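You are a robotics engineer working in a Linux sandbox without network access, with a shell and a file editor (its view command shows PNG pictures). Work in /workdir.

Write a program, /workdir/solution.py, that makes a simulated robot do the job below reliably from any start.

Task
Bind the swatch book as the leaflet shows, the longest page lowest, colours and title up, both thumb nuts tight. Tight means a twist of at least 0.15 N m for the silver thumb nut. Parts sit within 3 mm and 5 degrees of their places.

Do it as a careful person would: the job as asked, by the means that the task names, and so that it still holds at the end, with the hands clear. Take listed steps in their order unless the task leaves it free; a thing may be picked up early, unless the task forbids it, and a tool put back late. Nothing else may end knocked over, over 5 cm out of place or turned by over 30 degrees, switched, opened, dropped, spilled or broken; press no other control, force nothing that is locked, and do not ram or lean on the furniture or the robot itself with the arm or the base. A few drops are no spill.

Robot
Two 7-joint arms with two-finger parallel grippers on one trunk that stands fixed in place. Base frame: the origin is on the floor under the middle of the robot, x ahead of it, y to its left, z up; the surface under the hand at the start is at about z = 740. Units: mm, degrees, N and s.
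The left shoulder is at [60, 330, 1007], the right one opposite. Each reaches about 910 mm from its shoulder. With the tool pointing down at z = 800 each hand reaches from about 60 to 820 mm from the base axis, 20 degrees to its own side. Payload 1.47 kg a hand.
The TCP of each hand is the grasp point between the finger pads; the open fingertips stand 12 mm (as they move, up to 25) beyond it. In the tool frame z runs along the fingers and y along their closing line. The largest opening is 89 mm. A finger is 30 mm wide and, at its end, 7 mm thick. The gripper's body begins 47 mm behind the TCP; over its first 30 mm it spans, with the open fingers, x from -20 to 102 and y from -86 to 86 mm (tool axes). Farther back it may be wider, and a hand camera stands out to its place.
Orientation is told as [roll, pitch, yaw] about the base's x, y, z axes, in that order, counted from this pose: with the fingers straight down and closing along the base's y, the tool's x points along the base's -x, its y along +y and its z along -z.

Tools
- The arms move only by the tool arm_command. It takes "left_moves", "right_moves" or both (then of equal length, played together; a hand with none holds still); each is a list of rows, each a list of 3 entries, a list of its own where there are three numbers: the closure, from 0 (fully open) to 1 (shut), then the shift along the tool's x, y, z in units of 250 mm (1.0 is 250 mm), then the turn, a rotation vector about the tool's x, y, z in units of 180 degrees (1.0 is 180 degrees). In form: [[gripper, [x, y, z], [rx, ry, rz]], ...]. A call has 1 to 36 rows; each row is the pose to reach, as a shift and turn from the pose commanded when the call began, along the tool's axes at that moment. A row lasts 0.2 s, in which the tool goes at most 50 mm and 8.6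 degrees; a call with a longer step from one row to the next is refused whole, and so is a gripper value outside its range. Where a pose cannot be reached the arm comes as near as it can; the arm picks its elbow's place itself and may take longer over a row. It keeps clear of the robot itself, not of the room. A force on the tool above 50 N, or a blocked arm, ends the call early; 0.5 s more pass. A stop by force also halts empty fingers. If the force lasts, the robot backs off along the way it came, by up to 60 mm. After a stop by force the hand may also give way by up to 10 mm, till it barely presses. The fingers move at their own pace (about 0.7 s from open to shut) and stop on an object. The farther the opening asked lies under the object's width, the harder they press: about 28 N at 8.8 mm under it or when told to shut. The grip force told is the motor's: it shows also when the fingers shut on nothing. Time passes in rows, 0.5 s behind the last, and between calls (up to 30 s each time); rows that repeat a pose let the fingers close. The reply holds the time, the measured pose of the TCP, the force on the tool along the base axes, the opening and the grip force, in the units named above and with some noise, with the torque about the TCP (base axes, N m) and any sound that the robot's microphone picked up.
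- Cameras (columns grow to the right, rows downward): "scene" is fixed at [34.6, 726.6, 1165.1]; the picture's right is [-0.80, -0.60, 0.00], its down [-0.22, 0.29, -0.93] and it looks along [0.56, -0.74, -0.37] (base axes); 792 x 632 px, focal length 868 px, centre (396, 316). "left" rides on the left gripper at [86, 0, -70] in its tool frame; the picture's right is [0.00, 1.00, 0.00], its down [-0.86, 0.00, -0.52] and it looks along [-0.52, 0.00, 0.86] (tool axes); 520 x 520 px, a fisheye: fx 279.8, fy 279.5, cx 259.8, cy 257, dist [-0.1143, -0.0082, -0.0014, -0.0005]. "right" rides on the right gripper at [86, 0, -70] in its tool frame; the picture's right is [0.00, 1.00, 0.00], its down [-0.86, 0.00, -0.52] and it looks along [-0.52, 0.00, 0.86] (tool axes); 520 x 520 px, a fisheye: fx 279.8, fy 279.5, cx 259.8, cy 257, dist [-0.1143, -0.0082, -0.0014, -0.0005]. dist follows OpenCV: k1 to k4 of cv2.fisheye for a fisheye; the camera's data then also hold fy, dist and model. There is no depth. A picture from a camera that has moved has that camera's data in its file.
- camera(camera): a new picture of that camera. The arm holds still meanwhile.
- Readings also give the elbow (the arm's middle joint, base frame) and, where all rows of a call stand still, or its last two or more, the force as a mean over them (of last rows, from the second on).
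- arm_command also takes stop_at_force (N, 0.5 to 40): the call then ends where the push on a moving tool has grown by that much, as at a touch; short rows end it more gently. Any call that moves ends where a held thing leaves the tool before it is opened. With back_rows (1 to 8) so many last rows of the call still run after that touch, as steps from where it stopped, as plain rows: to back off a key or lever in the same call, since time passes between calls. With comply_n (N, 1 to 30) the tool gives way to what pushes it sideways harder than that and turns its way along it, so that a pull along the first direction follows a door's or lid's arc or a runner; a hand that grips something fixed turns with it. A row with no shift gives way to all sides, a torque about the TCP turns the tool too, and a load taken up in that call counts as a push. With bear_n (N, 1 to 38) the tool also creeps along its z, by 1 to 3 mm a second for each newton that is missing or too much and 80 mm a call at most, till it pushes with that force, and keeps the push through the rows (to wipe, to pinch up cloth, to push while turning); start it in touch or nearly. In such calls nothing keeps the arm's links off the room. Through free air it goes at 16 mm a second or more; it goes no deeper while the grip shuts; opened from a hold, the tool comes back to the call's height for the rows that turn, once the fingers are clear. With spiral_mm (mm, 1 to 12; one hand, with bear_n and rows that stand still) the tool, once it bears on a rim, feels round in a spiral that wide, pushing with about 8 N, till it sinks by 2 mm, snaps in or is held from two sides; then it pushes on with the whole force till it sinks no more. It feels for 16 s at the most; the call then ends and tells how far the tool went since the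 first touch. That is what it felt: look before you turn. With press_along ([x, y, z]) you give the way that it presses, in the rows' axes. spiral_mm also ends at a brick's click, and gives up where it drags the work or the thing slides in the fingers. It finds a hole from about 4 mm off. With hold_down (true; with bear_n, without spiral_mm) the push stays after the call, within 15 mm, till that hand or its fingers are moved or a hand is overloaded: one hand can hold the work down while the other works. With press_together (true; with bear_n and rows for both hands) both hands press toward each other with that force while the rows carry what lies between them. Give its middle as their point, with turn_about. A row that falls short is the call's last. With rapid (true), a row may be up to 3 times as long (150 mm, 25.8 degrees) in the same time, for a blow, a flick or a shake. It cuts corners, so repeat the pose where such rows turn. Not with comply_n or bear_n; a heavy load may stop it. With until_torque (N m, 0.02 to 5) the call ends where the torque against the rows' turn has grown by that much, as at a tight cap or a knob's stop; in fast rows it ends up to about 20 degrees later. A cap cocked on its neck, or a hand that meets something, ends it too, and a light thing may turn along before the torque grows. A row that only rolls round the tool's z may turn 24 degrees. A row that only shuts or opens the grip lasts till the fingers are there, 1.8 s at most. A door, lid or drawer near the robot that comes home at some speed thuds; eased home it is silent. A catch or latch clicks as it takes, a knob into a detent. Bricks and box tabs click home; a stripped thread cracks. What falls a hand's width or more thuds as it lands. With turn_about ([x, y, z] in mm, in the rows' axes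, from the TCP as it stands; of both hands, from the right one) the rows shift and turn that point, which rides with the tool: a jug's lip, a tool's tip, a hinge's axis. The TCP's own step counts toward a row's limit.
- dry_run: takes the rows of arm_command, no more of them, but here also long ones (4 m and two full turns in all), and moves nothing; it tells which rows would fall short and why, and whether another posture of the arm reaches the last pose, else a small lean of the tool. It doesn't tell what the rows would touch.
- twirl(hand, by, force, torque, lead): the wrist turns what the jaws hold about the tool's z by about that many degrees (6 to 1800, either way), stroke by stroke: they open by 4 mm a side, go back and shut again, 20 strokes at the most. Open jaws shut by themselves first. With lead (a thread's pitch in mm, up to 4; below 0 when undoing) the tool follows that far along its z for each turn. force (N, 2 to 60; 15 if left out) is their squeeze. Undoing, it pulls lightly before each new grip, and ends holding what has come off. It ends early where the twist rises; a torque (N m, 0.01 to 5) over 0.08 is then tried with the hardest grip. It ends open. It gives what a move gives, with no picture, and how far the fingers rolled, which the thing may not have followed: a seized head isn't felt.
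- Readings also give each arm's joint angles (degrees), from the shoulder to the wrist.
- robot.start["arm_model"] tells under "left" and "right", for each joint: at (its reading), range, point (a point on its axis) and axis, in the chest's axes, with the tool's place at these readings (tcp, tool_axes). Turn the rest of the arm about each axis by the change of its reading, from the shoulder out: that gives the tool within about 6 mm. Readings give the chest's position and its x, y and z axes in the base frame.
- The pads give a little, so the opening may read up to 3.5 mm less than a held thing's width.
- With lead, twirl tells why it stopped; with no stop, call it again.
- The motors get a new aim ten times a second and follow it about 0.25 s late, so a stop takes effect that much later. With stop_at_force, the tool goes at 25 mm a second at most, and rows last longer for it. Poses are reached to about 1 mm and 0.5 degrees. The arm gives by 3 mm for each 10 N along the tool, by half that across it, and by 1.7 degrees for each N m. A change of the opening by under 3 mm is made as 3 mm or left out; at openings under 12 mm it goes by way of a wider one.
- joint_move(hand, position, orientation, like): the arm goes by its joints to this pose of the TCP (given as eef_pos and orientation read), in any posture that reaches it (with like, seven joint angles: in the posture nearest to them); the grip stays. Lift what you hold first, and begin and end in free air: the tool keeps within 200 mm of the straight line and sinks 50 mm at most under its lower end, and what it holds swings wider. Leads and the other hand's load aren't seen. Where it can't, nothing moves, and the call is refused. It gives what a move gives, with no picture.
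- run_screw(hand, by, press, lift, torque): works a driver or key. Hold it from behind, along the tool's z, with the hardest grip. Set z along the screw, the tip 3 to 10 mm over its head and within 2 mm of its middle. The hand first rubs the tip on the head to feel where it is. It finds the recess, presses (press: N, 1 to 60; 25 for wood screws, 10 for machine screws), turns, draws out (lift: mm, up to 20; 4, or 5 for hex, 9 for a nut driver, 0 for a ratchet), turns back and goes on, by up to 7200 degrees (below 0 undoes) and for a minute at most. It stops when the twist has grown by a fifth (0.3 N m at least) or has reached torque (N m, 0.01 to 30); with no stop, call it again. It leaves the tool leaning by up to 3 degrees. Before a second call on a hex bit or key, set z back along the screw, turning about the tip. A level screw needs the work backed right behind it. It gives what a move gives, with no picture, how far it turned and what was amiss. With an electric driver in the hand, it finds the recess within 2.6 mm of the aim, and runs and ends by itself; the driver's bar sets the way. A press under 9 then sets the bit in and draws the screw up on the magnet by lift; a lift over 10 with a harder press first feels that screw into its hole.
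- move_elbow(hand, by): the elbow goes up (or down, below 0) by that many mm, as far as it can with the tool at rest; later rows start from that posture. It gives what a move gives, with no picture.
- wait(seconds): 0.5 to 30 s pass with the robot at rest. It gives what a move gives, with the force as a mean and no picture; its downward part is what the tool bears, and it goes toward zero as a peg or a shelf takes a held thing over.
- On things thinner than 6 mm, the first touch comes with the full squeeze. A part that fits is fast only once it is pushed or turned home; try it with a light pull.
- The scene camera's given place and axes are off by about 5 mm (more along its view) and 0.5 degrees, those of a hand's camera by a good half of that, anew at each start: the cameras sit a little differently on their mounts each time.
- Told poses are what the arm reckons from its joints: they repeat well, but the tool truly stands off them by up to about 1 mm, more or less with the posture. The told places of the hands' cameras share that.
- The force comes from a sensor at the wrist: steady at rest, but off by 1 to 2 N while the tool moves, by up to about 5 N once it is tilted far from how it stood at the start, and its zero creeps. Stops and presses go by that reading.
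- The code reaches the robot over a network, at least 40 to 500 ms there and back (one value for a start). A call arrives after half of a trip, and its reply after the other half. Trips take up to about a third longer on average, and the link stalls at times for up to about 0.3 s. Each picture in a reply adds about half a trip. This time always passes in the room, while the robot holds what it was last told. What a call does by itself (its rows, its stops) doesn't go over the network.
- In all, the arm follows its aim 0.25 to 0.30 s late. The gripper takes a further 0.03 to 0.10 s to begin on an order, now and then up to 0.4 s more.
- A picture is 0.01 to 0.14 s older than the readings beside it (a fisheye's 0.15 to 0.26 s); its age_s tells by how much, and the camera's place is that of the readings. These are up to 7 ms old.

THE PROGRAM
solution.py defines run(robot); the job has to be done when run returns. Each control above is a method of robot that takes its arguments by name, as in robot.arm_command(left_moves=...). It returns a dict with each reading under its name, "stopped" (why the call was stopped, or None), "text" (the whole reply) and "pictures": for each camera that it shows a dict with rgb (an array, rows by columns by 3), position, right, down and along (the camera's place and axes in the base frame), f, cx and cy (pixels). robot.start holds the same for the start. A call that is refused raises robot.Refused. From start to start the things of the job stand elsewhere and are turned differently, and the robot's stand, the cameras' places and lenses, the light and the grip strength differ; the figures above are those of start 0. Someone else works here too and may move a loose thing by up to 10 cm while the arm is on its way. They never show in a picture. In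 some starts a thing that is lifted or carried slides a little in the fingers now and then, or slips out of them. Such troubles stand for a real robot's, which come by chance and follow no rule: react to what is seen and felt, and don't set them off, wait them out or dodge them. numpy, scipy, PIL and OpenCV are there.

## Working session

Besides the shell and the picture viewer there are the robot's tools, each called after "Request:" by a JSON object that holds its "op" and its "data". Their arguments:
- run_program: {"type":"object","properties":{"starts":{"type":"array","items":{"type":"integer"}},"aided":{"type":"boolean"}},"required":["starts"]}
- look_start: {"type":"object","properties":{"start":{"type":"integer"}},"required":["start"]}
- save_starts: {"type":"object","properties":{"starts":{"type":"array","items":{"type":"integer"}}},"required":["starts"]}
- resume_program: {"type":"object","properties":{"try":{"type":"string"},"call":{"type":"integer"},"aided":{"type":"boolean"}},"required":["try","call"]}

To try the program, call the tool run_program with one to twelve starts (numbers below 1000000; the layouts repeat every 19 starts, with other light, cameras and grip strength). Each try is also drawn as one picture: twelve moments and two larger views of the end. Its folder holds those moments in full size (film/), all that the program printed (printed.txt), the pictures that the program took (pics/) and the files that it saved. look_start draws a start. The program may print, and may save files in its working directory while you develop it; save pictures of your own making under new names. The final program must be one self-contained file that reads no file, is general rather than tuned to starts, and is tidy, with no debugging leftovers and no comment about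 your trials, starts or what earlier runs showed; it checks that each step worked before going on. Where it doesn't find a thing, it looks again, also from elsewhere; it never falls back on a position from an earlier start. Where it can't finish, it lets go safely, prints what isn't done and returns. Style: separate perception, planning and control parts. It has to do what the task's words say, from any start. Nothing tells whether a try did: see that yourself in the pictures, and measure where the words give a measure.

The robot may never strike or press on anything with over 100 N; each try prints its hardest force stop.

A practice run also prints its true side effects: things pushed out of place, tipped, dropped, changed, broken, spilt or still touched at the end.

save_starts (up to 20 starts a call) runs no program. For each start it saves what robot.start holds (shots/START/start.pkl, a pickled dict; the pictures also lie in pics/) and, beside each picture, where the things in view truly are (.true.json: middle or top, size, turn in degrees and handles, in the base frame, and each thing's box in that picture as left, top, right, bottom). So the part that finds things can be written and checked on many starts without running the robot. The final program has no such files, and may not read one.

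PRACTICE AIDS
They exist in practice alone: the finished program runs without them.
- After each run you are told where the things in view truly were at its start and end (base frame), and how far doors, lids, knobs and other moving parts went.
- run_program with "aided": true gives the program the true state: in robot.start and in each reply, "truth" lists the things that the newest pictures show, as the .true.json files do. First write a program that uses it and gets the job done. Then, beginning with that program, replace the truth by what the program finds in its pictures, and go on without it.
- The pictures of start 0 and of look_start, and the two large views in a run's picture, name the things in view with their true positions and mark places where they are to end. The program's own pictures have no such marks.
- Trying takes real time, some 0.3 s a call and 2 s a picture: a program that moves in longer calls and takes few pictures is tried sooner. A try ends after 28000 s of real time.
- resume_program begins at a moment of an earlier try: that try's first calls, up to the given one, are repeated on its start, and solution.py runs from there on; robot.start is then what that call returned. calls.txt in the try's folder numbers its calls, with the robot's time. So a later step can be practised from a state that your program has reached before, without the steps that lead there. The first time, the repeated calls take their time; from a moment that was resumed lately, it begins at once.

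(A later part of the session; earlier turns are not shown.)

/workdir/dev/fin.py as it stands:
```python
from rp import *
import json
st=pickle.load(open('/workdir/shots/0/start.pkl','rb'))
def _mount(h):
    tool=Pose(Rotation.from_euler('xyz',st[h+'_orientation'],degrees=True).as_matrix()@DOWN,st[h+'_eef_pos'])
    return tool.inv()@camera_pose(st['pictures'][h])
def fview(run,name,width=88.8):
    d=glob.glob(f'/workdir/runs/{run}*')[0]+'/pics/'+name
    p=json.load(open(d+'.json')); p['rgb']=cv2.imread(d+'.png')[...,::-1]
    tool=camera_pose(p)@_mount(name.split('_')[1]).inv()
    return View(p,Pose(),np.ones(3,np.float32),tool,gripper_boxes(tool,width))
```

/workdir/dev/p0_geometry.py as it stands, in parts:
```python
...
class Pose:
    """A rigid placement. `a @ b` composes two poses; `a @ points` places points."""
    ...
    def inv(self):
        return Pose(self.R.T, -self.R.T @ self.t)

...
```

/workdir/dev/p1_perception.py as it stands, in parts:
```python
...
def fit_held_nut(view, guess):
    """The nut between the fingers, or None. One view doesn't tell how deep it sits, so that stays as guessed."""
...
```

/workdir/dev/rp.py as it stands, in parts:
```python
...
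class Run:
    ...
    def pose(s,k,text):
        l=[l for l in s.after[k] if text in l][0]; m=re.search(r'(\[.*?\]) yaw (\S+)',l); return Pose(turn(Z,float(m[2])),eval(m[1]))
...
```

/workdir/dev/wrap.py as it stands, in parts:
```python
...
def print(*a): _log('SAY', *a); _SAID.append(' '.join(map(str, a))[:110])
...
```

```bash
cd /workdir && cmp solution.py runs/050_start711/solution.py && echo same; ls runs | tail -3; grep twirl runs/050_start711/calls.txt | awk '{printf "%s:%.0f ", $1, $2-p; p=$2}'; echo; python3 - <<'E'
import glob,cv2,numpy as np
ims=[]
for d in sorted(glob.glob('/workdir/runs/050_*')):
    f=max(glob.glob(d+'/pics/*.png'),key=lambda f:int(f.split('/')[-1].split('_')[0]))
    im=cv2.imread(f)[100:380,140:380]; cv2.putText(im,d[-3:],(4,16),0,0.55,(0,255,255),2); ims.append(im)
cv2.imwrite('/tmp/m.png',np.vstack([np.hstack(ims[i:i+6]) for i in (0,6)]))
E
```

```text
same
050_start709
050_start710
050_start711
255:355 257:12 259:12 261:12 263:12 265:12 267:12 269:12 271:12 273:12 275:12 277:12 279:12 281:12 283:12 285:12 287:13 289:14 291:13 293:13 295:17 297:10 299:13 301:13 303:13 331:57 333:13 335:13 337:13 339:13 341:13 343:13 345:13 347:19 349:14 426:136 428:16 430:16 432:16 434:16 436:16 438:16 440:16 442:16 444:16 446:16 448:16 450:16 452:16 454:16 456:16 458:17 460:19 462:23 
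```

View /tmp/m.png

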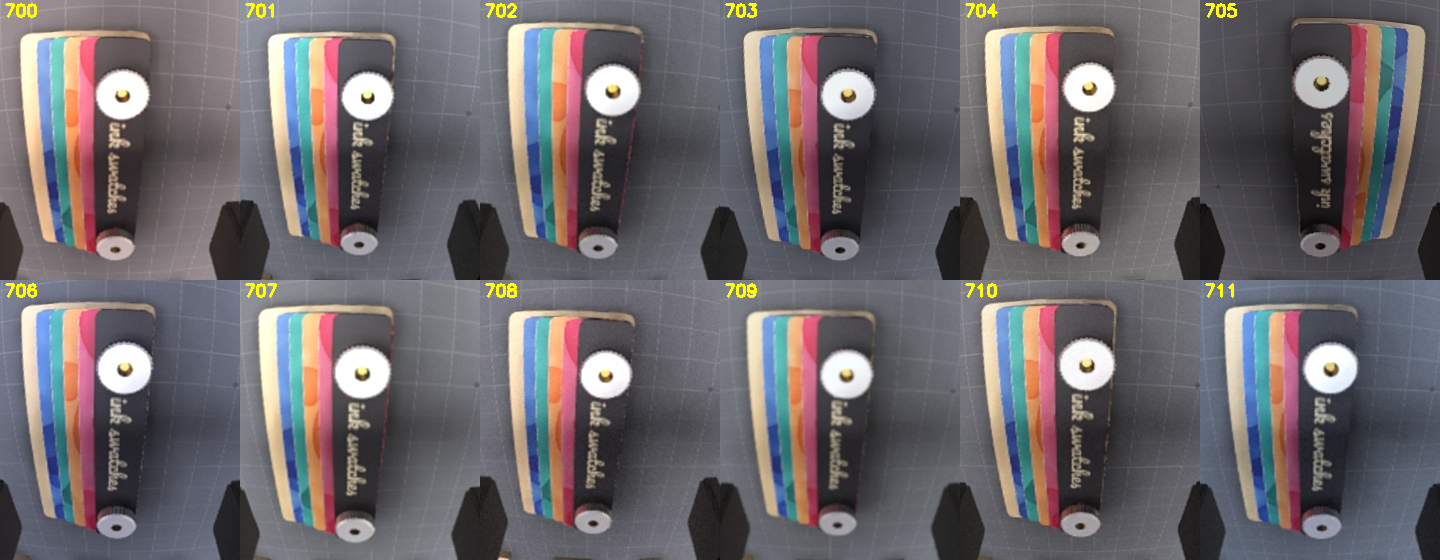

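```bash
cd /workdir/runs/050_start711 && ls pics | grep png | sort -n | awk -F_ '$1>240' | tr '\n' ' '; sed -n 228,256p calls.txt | tr '\n' ';'; echo; sed -n 303,332p calls.txt | tr '\n' ';'; cd /workdir/dev; cat > b.py <<'E'
from fin import *
run='050_start711'
ns=sorted((f.split('/')[-1][:-4] for f in glob.glob(f'/workdir/runs/{run}/pics/*_left.png')),key=lambda n:int(n.split('_')[0]))
for n in ns[-7:]:
    v=fview(run,n,23.2); f=fit_held_nut(v,v.tool@Pose(t=(0,0,15.0))); print(n,v.tool.t,f and v.tool.inv()@f.pose.t)
ims=[]
for n in ns[-6:]:
    im=cv2.resize(cv2.imread(f'/workdir/runs/{run}/pics/{n}.png')[110:390,150:370],None,fx=1.2,fy=1.2); cv2.putText(im,n,(4,16),0,0.55,(0,255,255),2); ims.append(im)
cv2.imwrite('/tmp/m.png',np.hstack(ims))
E
python3 b.py
```

```text
247_right.png 253_left.png 257_left.png 260_left.png 274_left.png 278_left.png 282_left.png 358_left.png 367_left.png 410_left.png 415_right.png 421_left.png 424_left.png 444_right.png 447_right.png 450_right.png 463_right.png 467_right.png 472_right.png 529_right.png 228 303.6 s arm_command;229 304.5 s arm_command;230 305.5 s arm_command;231 309.3 s arm_command;232 310.1 s arm_command;233 311.1 s arm_command;234 312.5 s arm_command;235 317.1 s arm_command;236 320.8 s arm_command;237 324.6 s arm_command;238 325.4 s arm_command;239 325.5 s camera;240 326.6 s arm_command;241 327.7 s arm_command;242 328.5 s arm_command;243 328.5 s camera;244 329.5 s arm_command;245 331.7 s arm_command;246 332.5 s arm_command;247 332.6 s camera;248 334.0 s arm_command;249 338.0 s arm_command;250 339.8 s arm_command;251 343.4 s arm_command;252 345.1 s arm_command;253 346.0 s arm_command;254 346.8 s arm_command;255 354.8 s twirl;256 359.0 s arm_command;
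303 654.7 s twirl;304 655.7 s arm_command;305 657.0 s arm_command;306 657.8 s arm_command;307 661.0 s arm_command;308 661.8 s arm_command;309 664.1 s arm_command;310 664.9 s arm_command;311 665.0 s camera;312 668.2 s arm_command;313 670.6 s joint_move;314 673.0 s joint_move;315 675.5 s arm_command;316 677.1 s arm_command;317 679.5 s arm_command;318 681.1 s arm_command;319 681.2 s camera;320 682.6 s arm_command;321 687.3 s arm_command;322 689.1 s arm_command;323 690.1 s arm_command;324 690.9 s arm_command;325 694.9 s arm_command;326 696.6 s arm_command;327 700.4 s arm_command;328 702.0 s arm_command;329 702.8 s arm_command;330 703.5 s arm_command;331 711.5 s twirl;332 715.8 s arm_command;278_left [602.32 164.48 819.91] [-1.29 -1.11 15.01]
282_left [602.43 164.08 804.04] [-1.31 -1.11 15.01]
358_left [613.88 113.91 828.6 ] None
367_left [615.92 115.63 829.32] None
410_left [616.46 115.55 828.87] None
421_left [704.63 195.85 862.05] None
424_left [708.11 146.52 841.6 ] None
```

View /tmp/m.png

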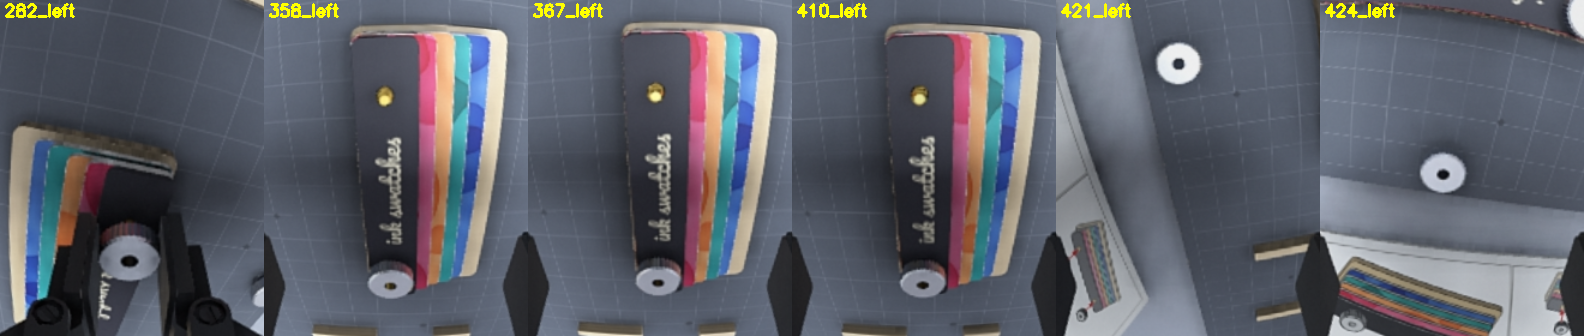

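Request:
{"op": "run_program", "data": {"starts": [712,713,714,715,716,717,718,719,720,721,722,724]}}

```text
start 712: the program ran to its end; ended at 1036 s after 364 calls; force stops 0; side effects: none; picture: runs/051_start712/film.png
truly, at the start (base frame, mm): blue swatch page middle [551.0, 315.0, 760.0], turned -75.0 degrees; teal swatch page middle [488.0, -109.0, 760.0], turned -80.0 degrees; orange swatch page middle [576.0, -89.0, 760.0], turned -76.0 degrees; pink swatch page middle [464.0, 295.0, 760.0], turned -79.0 degrees; black book cover middle [654.0, -72.0, 761.0], turned -78.0 degrees; silver thumb nut middle [391.0, 358.0, 755.0], turned -32.0 degrees; silver thumb nut middle [631.0, 62.0, 755.0], turned -25.0 degrees; swatch book back middle [533.0, 106.0, 763.0], turned -77.0 degrees; grey project board middle [527.0, 105.0, 749.0], turned -77.0 degrees; swatch book leaflet middle [803.0, 179.0, 873.0], turned -77.0 degrees
truly, at the end (base frame, mm): blue swatch page middle [538.0, 107.0, 755.0], turned -78.0 degrees; teal swatch page middle [542.0, 108.0, 758.0], turned -78.0 degrees; orange swatch page middle [546.0, 108.0, 761.0], turned -78.0 degrees; pink swatch page middle [550.0, 109.0, 764.0], turned -77.0 degrees; black book cover middle [554.0, 110.0, 768.0], turned -78.0 degrees; silver thumb nut middle [544.0, 159.0, 777.0], turned 147.0 degrees; silver thumb nut middle [564.0, 61.0, 777.0], turned 132.0 degrees; swatch book back middle [534.0, 106.0, 763.0], turned -78.0 degrees
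The swatch book is bound.

start 713: the program ran to its end; ended at 1064 s after 367 calls; force stops 0; side effects: none; picture: runs/051_start713/film.png
truly, at the start (base frame, mm): blue swatch page middle [505.0, 235.0, 760.0], turned -82.0 degrees; teal swatch page middle [394.0, -179.0, 760.0], turned -87.0 degrees; orange swatch page middle [484.0, -170.0, 760.0], turned -83.0 degrees; pink swatch page middle [416.0, 225.0, 760.0], turned -86.0 degrees; black book cover middle [563.0, -161.0, 761.0], turned -85.0 degrees; silver thumb nut middle [366.0, 32.0, 755.0], turned 139.0 degrees; silver thumb nut middle [402.0, -65.0, 755.0], turned -39.0 degrees; swatch book back middle [464.0, 29.0, 763.0], turned -84.0 degrees; grey project board middle [457.0, 29.0, 749.0], turned -84.0 degrees; swatch book leaflet middle [721.0, 89.0, 873.0], turned -85.0 degrees
truly, at the end (base frame, mm): blue swatch page middle [470.0, 30.0, 755.0], turned -85.0 degrees; teal swatch page middle [475.0, 30.0, 758.0], turned -85.0 degrees; orange swatch page middle [478.0, 31.0, 761.0], turned -85.0 degrees; pink swatch page middle [482.0, 31.0, 764.0], turned -85.0 degrees; black book cover middle [486.0, 31.0, 768.0], turned -85.0 degrees; silver thumb nut middle [482.0, 80.0, 777.0], turned 12.0 degrees; silver thumb nut middle [491.0, -19.0, 777.0], turned 121.0 degrees; black hand wheel middle [450.0, 798.0, 782.0], turned -94.0 degrees; beech feed block middle [334.0, 801.0, 765.0], turned -81.0 degrees; parts rest middle [440.0, 888.0, 751.0], turned -84.0 degrees
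The swatch book is bound.

start 714: the program ran to its end; ended at 1224 s after 462 calls; force stops 0; side effects: none; picture: runs/051_start714/film.png
truly, at the start (base frame, mm): blue swatch page middle [716.0, 106.0, 760.0], turned -98.0 degrees; teal swatch page middle [496.0, -262.0, 760.0], turned -103.0 degrees; orange swatch page middle [584.0, -277.0, 760.0], turned -99.0 degrees; pink swatch page middle [628.0, 121.0, 760.0], turned -102.0 degrees; black book cover middle [663.0, -291.0, 761.0], turned -101.0 degrees; silver thumb nut middle [509.0, 9.0, 755.0], turned -111.0 degrees; silver thumb nut middle [756.0, -12.0, 755.0], turned 108.0 degrees; swatch book back middle [620.0, -81.0, 763.0], turned -100.0 degrees; grey project board middle [613.0, -79.0, 749.0], turned -100.0 degrees; beech feed block middle [707.0, 697.0, 765.0], turned -97.0 degrees
truly, at the end (base frame, mm): blue swatch page middle [625.0, -82.0, 755.0], turned -101.0 degrees; teal swatch page middle [630.0, -83.0, 758.0], turned -101.0 degrees; orange swatch page middle [633.0, -84.0, 761.0], turned -101.0 degrees; pink swatch page middle [637.0, -84.0, 764.0], turned -101.0 degrees; black book cover middle [641.0, -85.0, 768.0], turned -101.0 degrees; silver thumb nut middle [651.0, -37.0, 777.0], turned 99.0 degrees; silver thumb nut middle [632.0, -135.0, 777.0], turned -126.0 degrees
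To tighten the left thumb nut: the thumb nut slipped out of the fingers
To tighten the left thumb nut: the fingers didn't shut on the thumb nut
The swatch book is bound.

start 715: the program ran to its end; ended at 1062 s after 446 calls; force stops 0; side effects: none; picture: runs/051_start715/film.png
truly, at the start (base frame, mm): blue swatch page middle [582.0, 337.0, 760.0], turned -77.0 degrees; teal swatch page middle [507.0, -85.0, 760.0], turned -82.0 degrees; orange swatch page middle [595.0, -68.0, 760.0], turned -78.0 degrees; pink swatch page middle [494.0, 320.0, 760.0], turned -81.0 degrees; black book cover middle [673.0, -52.0, 761.0], turned -80.0 degrees; silver thumb nut middle [395.0, 110.0, 751.0], turned 129.0 degrees; silver thumb nut middle [644.0, 367.0, 755.0], turned 20.0 degrees; swatch book back middle [558.0, 129.0, 763.0], turned -79.0 degrees; grey project board middle [552.0, 128.0, 749.0], turned -79.0 degrees
truly, at the end (base frame, mm): blue swatch page middle [564.0, 130.0, 755.0], turned -79.0 degrees; teal swatch page middle [568.0, 131.0, 758.0], turned -79.0 degrees; orange swatch page middle [572.0, 131.0, 761.0], turned -79.0 degrees; pink swatch page middle [576.0, 132.0, 764.0], turned -79.0 degrees; black book cover middle [580.0, 133.0, 768.0], turned -79.0 degrees; silver thumb nut middle [570.0, 182.0, 777.0], turned 156.0 degrees; silver thumb nut middle [589.0, 84.0, 777.0], turned -61.0 degrees; swatch book back middle [560.0, 129.0, 763.0], turned -79.0 degrees; black hand wheel middle [478.0, 894.0, 782.0], turned -89.0 degrees; grey project board middle [552.0, 128.0, 749.0], turned -79.0 degrees; cream t-shirt middle [771.0, -786.0, 770.0], its own corners (two of the hem, then the upper outer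 ends) [[722.0, -813.0, 741.0], [722.0, -749.0, 741.0], [735.0, -696.0, 741.0], [818.0, -795.0, 741.0]], the middle of its top edge [750.0, -738.0, 773.0], 22% lying open
The swatch book is bound.

start 716: the program ran to its end; ended at 987 s after 418 calls; force stops 0; side effects: none; picture: runs/051_start716/film.png
truly, at the start (base frame, mm): blue swatch page middle [546.0, 191.0, 760.0], turned -88.0 degrees; teal swatch page middle [393.0, -210.0, 760.0], turned -93.0 degrees; orange swatch page middle [483.0, -210.0, 760.0], turned -89.0 degrees; pink swatch page middle [456.0, 190.0, 760.0], turned -92.0 degrees; black book cover middle [563.0, -209.0, 761.0], turned -91.0 degrees; silver thumb nut middle [612.0, 5.0, 755.0], turned 158.0 degrees; silver thumb nut middle [373.0, -64.0, 755.0], turned 16.0 degrees; swatch book back middle [483.0, -10.0, 763.0], turned -90.0 degrees; grey project board middle [477.0, -10.0, 749.0], turned -90.0 degrees; swatch book leaflet middle [772.0, 59.0, 873.0], turned -90.0 degrees
truly, at the end (base frame, mm): blue swatch page middle [489.0, -10.0, 755.0], turned -90.0 degrees; teal swatch page middle [493.0, -9.0, 758.0], turned -90.0 degrees; orange swatch page middle [497.0, -9.0, 761.0], turned -90.0 degrees; pink swatch page middle [502.0, -9.0, 764.0], turned -90.0 degrees; black book cover middle [506.0, -9.0, 768.0], turned -90.0 degrees; silver thumb nut middle [505.0, -60.0, 777.0], turned -91.0 degrees; silver thumb nut middle [506.0, 40.0, 777.0], turned -109.0 degrees; black hand wheel middle [548.0, 757.0, 782.0], turned -100.0 degrees; beech feed block middle [433.0, 771.0, 765.0], turned -87.0 degrees; parts rest middle [548.0, 847.0, 751.0], turned -90.0 degrees; black bearing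 clamp middle [413.0, 851.0, 748.0], turned -86.0 degrees; white bed plate middle [570.0, 872.0, 765.0], turned 0.0 degrees
To tighten the left thumb nut: the fingers didn't shut on the thumb nut
The swatch book is bound.

start 717: the program ran to its end; ended at 1043 s after 388 calls; force stops 0; side effects: none; picture: runs/051_start717/film.png
truly, at the start (base frame, mm): blue swatch page middle [643.0, 167.0, 760.0], turned -90.0 degrees; teal swatch page middle [477.0, -229.0, 760.0], turned -95.0 degrees; orange swatch page middle [567.0, -231.0, 760.0], turned -91.0 degrees; pink swatch page middle [553.0, 170.0, 760.0], turned -94.0 degrees; black book cover middle [647.0, -233.0, 761.0], turned -93.0 degrees; silver thumb nut middle [435.0, 275.0, 755.0], turned 4.0 degrees; silver thumb nut middle [449.0, 108.0, 755.0], turned 25.0 degrees; swatch book back middle [574.0, -31.0, 763.0], turned -92.0 degrees; grey project board middle [568.0, -31.0, 749.0], turned -92.0 degrees
truly, at the end (base frame, mm): blue swatch page middle [581.0, -31.0, 755.0], turned -93.0 degrees; teal swatch page middle [585.0, -32.0, 758.0], turned -93.0 degrees; orange swatch page middle [589.0, -32.0, 761.0], turned -93.0 degrees; pink swatch page middle [593.0, -32.0, 764.0], turned -93.0 degrees; black book cover middle [596.0, -32.0, 768.0], turned -93.0 degrees; silver thumb nut middle [599.0, 17.0, 777.0], turned -171.0 degrees; silver thumb nut middle [594.0, -83.0, 777.0], turned 157.0 degrees; beech feed block middle [549.0, 751.0, 765.0], turned -89.0 degrees; black hand wheel middle [663.0, 733.0, 782.0], turned -102.0 degrees; black bearing clamp middle [531.0, 831.0, 748.0], turned -88.0 degrees; parts rest middle [665.0, 823.0, 751.0],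 turned -92.0 degrees; silver bearing block middle [532.0, 881.0, 759.0], turned -91.0 degrees; white bed plate middle [688.0, 847.0, 765.0], turned -2.0 degrees
The swatch book is bound.

start 718: the program ran to its end; ended at 1105 s after 412 calls; force stops 0; side effects: none; picture: runs/051_start718/film.png
truly, at the start (base frame, mm): blue swatch page middle [524.0, 214.0, 760.0], turned -86.0 degrees; teal swatch page middle [383.0, -191.0, 760.0], turned -91.0 degrees; orange swatch page middle [473.0, -188.0, 760.0], turned -87.0 degrees; pink swatch page middle [434.0, 211.0, 760.0], turned -90.0 degrees; black book cover middle [553.0, -185.0, 761.0], turned -89.0 degrees; silver thumb nut middle [372.0, 290.0, 755.0], turned 37.0 degrees; silver thumb nut middle [388.0, 71.0, 755.0], turned 26.0 degrees; swatch book back middle [467.0, 12.0, 763.0], turned -88.0 degrees; grey project board middle [461.0, 12.0, 749.0], turned -88.0 degrees
truly, at the end (base frame, mm): blue swatch page middle [473.0, 11.0, 755.0], turned -89.0 degrees; teal swatch page middle [478.0, 11.0, 758.0], turned -89.0 degrees; orange swatch page middle [481.0, 12.0, 761.0], turned -89.0 degrees; pink swatch page middle [484.0, 11.0, 764.0], turned -89.0 degrees; black book cover middle [489.0, 12.0, 768.0], turned -89.0 degrees; silver thumb nut middle [489.0, 62.0, 777.0], turned -120.0 degrees; silver thumb nut middle [490.0, -38.0, 777.0], turned 138.0 degrees; black hand wheel middle [510.0, 780.0, 782.0], turned -99.0 degrees; beech feed block middle [394.0, 791.0, 765.0], turned -85.0 degrees; parts rest middle [506.0, 870.0, 751.0], turned -88.0 degrees; black bearing clamp middle [371.0, 871.0, 748.0], turned -85.0 degrees; white bed plate middle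 [528.0, 896.0, 765.0], turned 2.0 degrees
To tighten the left thumb nut: the fingers didn't shut on the thumb nut
The swatch book is bound.

start 719: the program ran to its end; ended at 1042 s after 394 calls; force stops 0; side effects: none; picture: runs/051_start719/film.png
truly, at the start (base frame, mm): blue swatch page middle [637.0, 293.0, 760.0], turned -76.0 degrees; teal swatch page middle [570.0, -131.0, 760.0], turned -81.0 degrees; orange swatch page middle [658.0, -112.0, 760.0], turned -77.0 degrees; pink swatch page middle [549.0, 273.0, 760.0], turned -80.0 degrees; black book cover middle [736.0, -95.0, 761.0], turned -79.0 degrees; silver thumb nut middle [687.0, 172.0, 755.0], turned 173.0 degrees; silver thumb nut middle [565.0, -16.0, 755.0], turned 160.0 degrees; swatch book back middle [617.0, 84.0, 763.0], turned -78.0 degrees; grey project board middle [611.0, 82.0, 749.0], turned -78.0 degrees
truly, at the end (base frame, mm): blue swatch page middle [623.0, 85.0, 755.0], turned -80.0 degrees; teal swatch page middle [627.0, 86.0, 758.0], turned -80.0 degrees; orange swatch page middle [631.0, 86.0, 761.0], turned -80.0 degrees; pink swatch page middle [634.0, 87.0, 764.0], turned -79.0 degrees; black book cover middle [639.0, 88.0, 768.0], turned -79.0 degrees; silver thumb nut middle [648.0, 38.0, 777.0], turned 34.0 degrees; silver thumb nut middle [630.0, 137.0, 777.0], turned 43.0 degrees
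The swatch book is bound.

start 720: the program ran to its end; ended at 1008 s after 406 calls; force stops 0; side effects: none; picture: runs/051_start720/film.png
truly, at the start (base frame, mm): blue swatch page middle [639.0, 270.0, 760.0], turned -84.0 degrees; teal swatch page middle [512.0, -140.0, 760.0], turned -89.0 degrees; orange swatch page middle [602.0, -133.0, 760.0], turned -85.0 degrees; pink swatch page middle [549.0, 264.0, 760.0], turned -88.0 degrees; black book cover middle [682.0, -128.0, 761.0], turned -87.0 degrees; silver thumb nut middle [479.0, 63.0, 755.0], turned 22.0 degrees; silver thumb nut middle [672.0, -8.0, 755.0], turned -115.0 degrees; swatch book back middle [590.0, 66.0, 763.0], turned -86.0 degrees; grey project board middle [583.0, 66.0, 749.0], turned -86.0 degrees; swatch book leaflet middle [869.0, 56.0, 873.0], turned -87.0 degrees
truly, at the end (base frame, mm): blue swatch page middle [597.0, 65.0, 755.0], turned -88.0 degrees; teal swatch page middle [601.0, 65.0, 758.0], turned -88.0 degrees; orange swatch page middle [605.0, 65.0, 761.0], turned -88.0 degrees; pink swatch page middle [608.0, 65.0, 764.0], turned -88.0 degrees; black book cover middle [613.0, 65.0, 768.0], turned -88.0 degrees; silver thumb nut middle [612.0, 115.0, 777.0], turned -109.0 degrees; silver thumb nut middle [615.0, 15.0, 777.0], turned -57.0 degrees
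To tighten the right thumb nut: the thumb nut can't be made out in the fingers
The swatch book is bound.

start 721: the program ran to its end; ended at 1047 s after 381 calls; force stops 0; side effects: none; picture: runs/051_start721/film.png
truly, at the start (base frame, mm): blue swatch page middle [656.0, 170.0, 760.0], turned -88.0 degrees; teal swatch page middle [501.0, -230.0, 760.0], turned -93.0 degrees; orange swatch page middle [591.0, -230.0, 760.0], turned -89.0 degrees; pink swatch page middle [566.0, 170.0, 760.0], turned -92.0 degrees; black book cover middle [671.0, -230.0, 761.0], turned -91.0 degrees; silver thumb nut middle [511.0, 177.0, 755.0], turned -93.0 degrees; silver thumb nut middle [463.0, -99.0, 755.0], turned 30.0 degrees; swatch book back middle [592.0, -30.0, 763.0], turned -90.0 degrees; grey project board middle [586.0, -30.0, 749.0], turned -90.0 degrees
truly, at the end (base frame, mm): blue swatch page middle [597.0, -28.0, 755.0], turned -92.0 degrees; teal swatch page middle [602.0, -29.0, 758.0], turned -92.0 degrees; orange swatch page middle [606.0, -29.0, 761.0], turned -92.0 degrees; pink swatch page middle [609.0, -29.0, 764.0], turned -92.0 degrees; black book cover middle [613.0, -29.0, 768.0], turned -92.0 degrees; silver thumb nut middle [616.0, 20.0, 777.0], turned 104.0 degrees; silver thumb nut middle [612.0, -80.0, 777.0], turned -178.0 degrees
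The swatch book is bound.

start 722: the program ran to its end; ended at 1052 s after 448 calls; force stops 0; side effects: none; picture: runs/051_start722/film.png
truly, at the start (base frame, mm): blue swatch page middle [612.0, 275.0, 760.0], turned -80.0 degrees; teal swatch page middle [512.0, -142.0, 760.0], turned -85.0 degrees; orange swatch page middle [601.0, -130.0, 760.0], turned -81.0 degrees; pink swatch page middle [523.0, 263.0, 760.0], turned -84.0 degrees; black book cover middle [680.0, -119.0, 761.0], turned -83.0 degrees; silver thumb nut middle [671.0, 306.0, 755.0], turned -129.0 degrees; silver thumb nut middle [395.0, 175.0, 748.0], turned 153.0 degrees; swatch book back middle [576.0, 68.0, 763.0], turned -82.0 degrees; grey project board middle [569.0, 67.0, 749.0], turned -82.0 degrees
truly, at the end (base frame, mm): blue swatch page middle [582.0, 69.0, 755.0], turned -84.0 degrees; teal swatch page middle [586.0, 69.0, 758.0], turned -84.0 degrees; orange swatch page middle [590.0, 70.0, 761.0], turned -84.0 degrees; pink swatch page middle [594.0, 70.0, 764.0], turned -84.0 degrees; black book cover middle [598.0, 70.0, 768.0], turned -84.0 degrees; silver thumb nut middle [603.0, 21.0, 777.0], turned 159.0 degrees; silver thumb nut middle [593.0, 120.0, 777.0], turned -19.0 degrees; black hand wheel middle [541.0, 837.0, 782.0], turned -93.0 degrees; beech feed block middle [425.0, 836.0, 765.0], turned -79.0 degrees
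The swatch book is bound.

start 724: the program ran to its end; ended at 1185 s after 486 calls; force stops 0; side effects: none; picture: runs/051_start724/film.png
truly, at the start (base frame, mm): blue swatch page middle [707.0, 297.0, 760.0], turned -75.0 degrees; teal swatch page middle [644.0, -127.0, 760.0], turned -80.0 degrees; orange swatch page middle [732.0, -107.0, 760.0], turned -76.0 degrees; pink swatch page middle [619.0, 277.0, 760.0], turned -79.0 degrees; black book cover middle [810.0, -90.0, 761.0], turned -78.0 degrees; silver thumb nut middle [494.0, 328.0, 755.0], turned 67.0 degrees; silver thumb nut middle [556.0, 19.0, 755.0], turned -175.0 degrees
truly, at the end (base frame, mm): blue swatch page middle [694.0, 89.0, 755.0], turned -77.0 degrees; teal swatch page middle [698.0, 90.0, 758.0], turned -77.0 degrees; orange swatch page middle [702.0, 91.0, 761.0], turned -77.0 degrees; pink swatch page middle [706.0, 91.0, 764.0], turned -77.0 degrees; black book cover middle [710.0, 92.0, 768.0], turned -78.0 degrees; silver thumb nut middle [699.0, 141.0, 777.0], turned -100.0 degrees; silver thumb nut middle [721.0, 44.0, 777.0], turned -23.0 degrees; beech feed block middle [472.0, 840.0, 765.0], turned -74.0 degrees; black hand wheel middle [588.0, 850.0, 782.0], turned -88.0 degrees
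To tighten the right thumb nut: the fingers didn't shut on the thumb nut
The swatch book is bound.
```

```bash
cd /workdir && cmp solution.py runs/051_start724/solution.py && cmp solution.py runs/050_start700/solution.py && echo same; cat runs/05[01]_*/printed.txt | sed 's/To tighten the [a-z]* thumb nut: //' | cut -c1-100 | sort | uniq -c; python3 - <<'E'
import glob,cv2,numpy as np
print(len({int(d[-3:])%19 for d in glob.glob('/workdir/runs/05[01]_*')}),'layouts')
ims=[]
for d in sorted(glob.glob('/workdir/runs/051_*')):
    f=max(glob.glob(d+'/pics/*.png'),key=lambda f:int(f.split('/')[-1].split('_')[0]))
    im=cv2.imread(f)[100:380,140:380].copy(); cv2.putText(im,d[-3:],(4,16),0,0.55,(0,255,255),2); ims.append(im)
cv2.imwrite('/tmp/m.png',np.vstack([np.hstack(ims[i:i+6]) for i in (0,6)]))
E
```

```text
same
     24 The swatch book is bound.
      7 the fingers didn't shut on the thumb nut
      1 the nut isn't down and tight
      1 the nut sits askew in the fingers
      1 the thumb nut can't be made out in the fingers
      1 the thumb nut slipped out of the fingers
19 layouts
```

View /tmp/m.png

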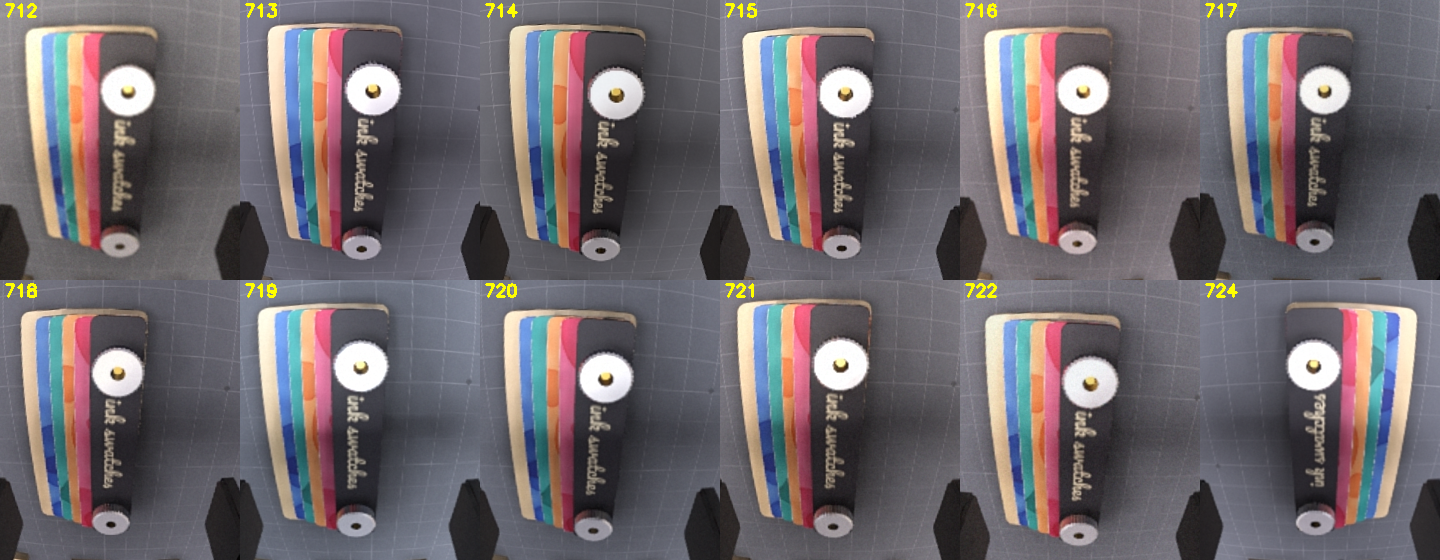

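```bash
cd /workdir && ls -l solution.py && wc -l solution.py && python3 -c "import ast;t=ast.parse(open('solution.py').read());print('parses; run defined:',any(isinstance(n,ast.FunctionDef) and n.name=='run' for n in t.body))" && echo '--- file access / truth use:' && (grep -nE "truth|pickle|imwrite|imread|np\.(load|save)|[^_.a-z]open\(" solution.py || echo none) && echo '--- imports:' && grep -nE "^(import|from) " solution.py && echo '--- newest entries:' && ls -lt | head -8
```

```text
-rw-r--r-- 1 agent agent 91377 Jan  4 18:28 solution.py
1918 solution.py
parses; run defined: True
--- file access / truth use:
none
--- imports:
6:from collections import Counter
7:from dataclasses import dataclass, field
8:from itertools import dropwhile, product, takewhile
10:import cv2
11:import numpy as np
12:from scipy.ndimage import gaussian_filter1d
13:from scipy.spatial.transform import Rotation
--- newest entries:
total 984
drwxr-xr-x 223 agent agent  12288 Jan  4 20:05 runs
drwxr-xr-x   2 agent agent   4096 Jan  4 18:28 __pycache__
-rw-r--r--   1 agent agent  91377 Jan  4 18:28 solution.py
drwxr-xr-x   8 agent agent   4096 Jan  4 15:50 dev
drwxr-xr-x   2 agent agent   4096 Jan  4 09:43 v
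-rw-r--r--   1 agent agent 874603 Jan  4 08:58 v1.png
drwxr-xr-x 121 agent agent   4096 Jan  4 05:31 shots
```

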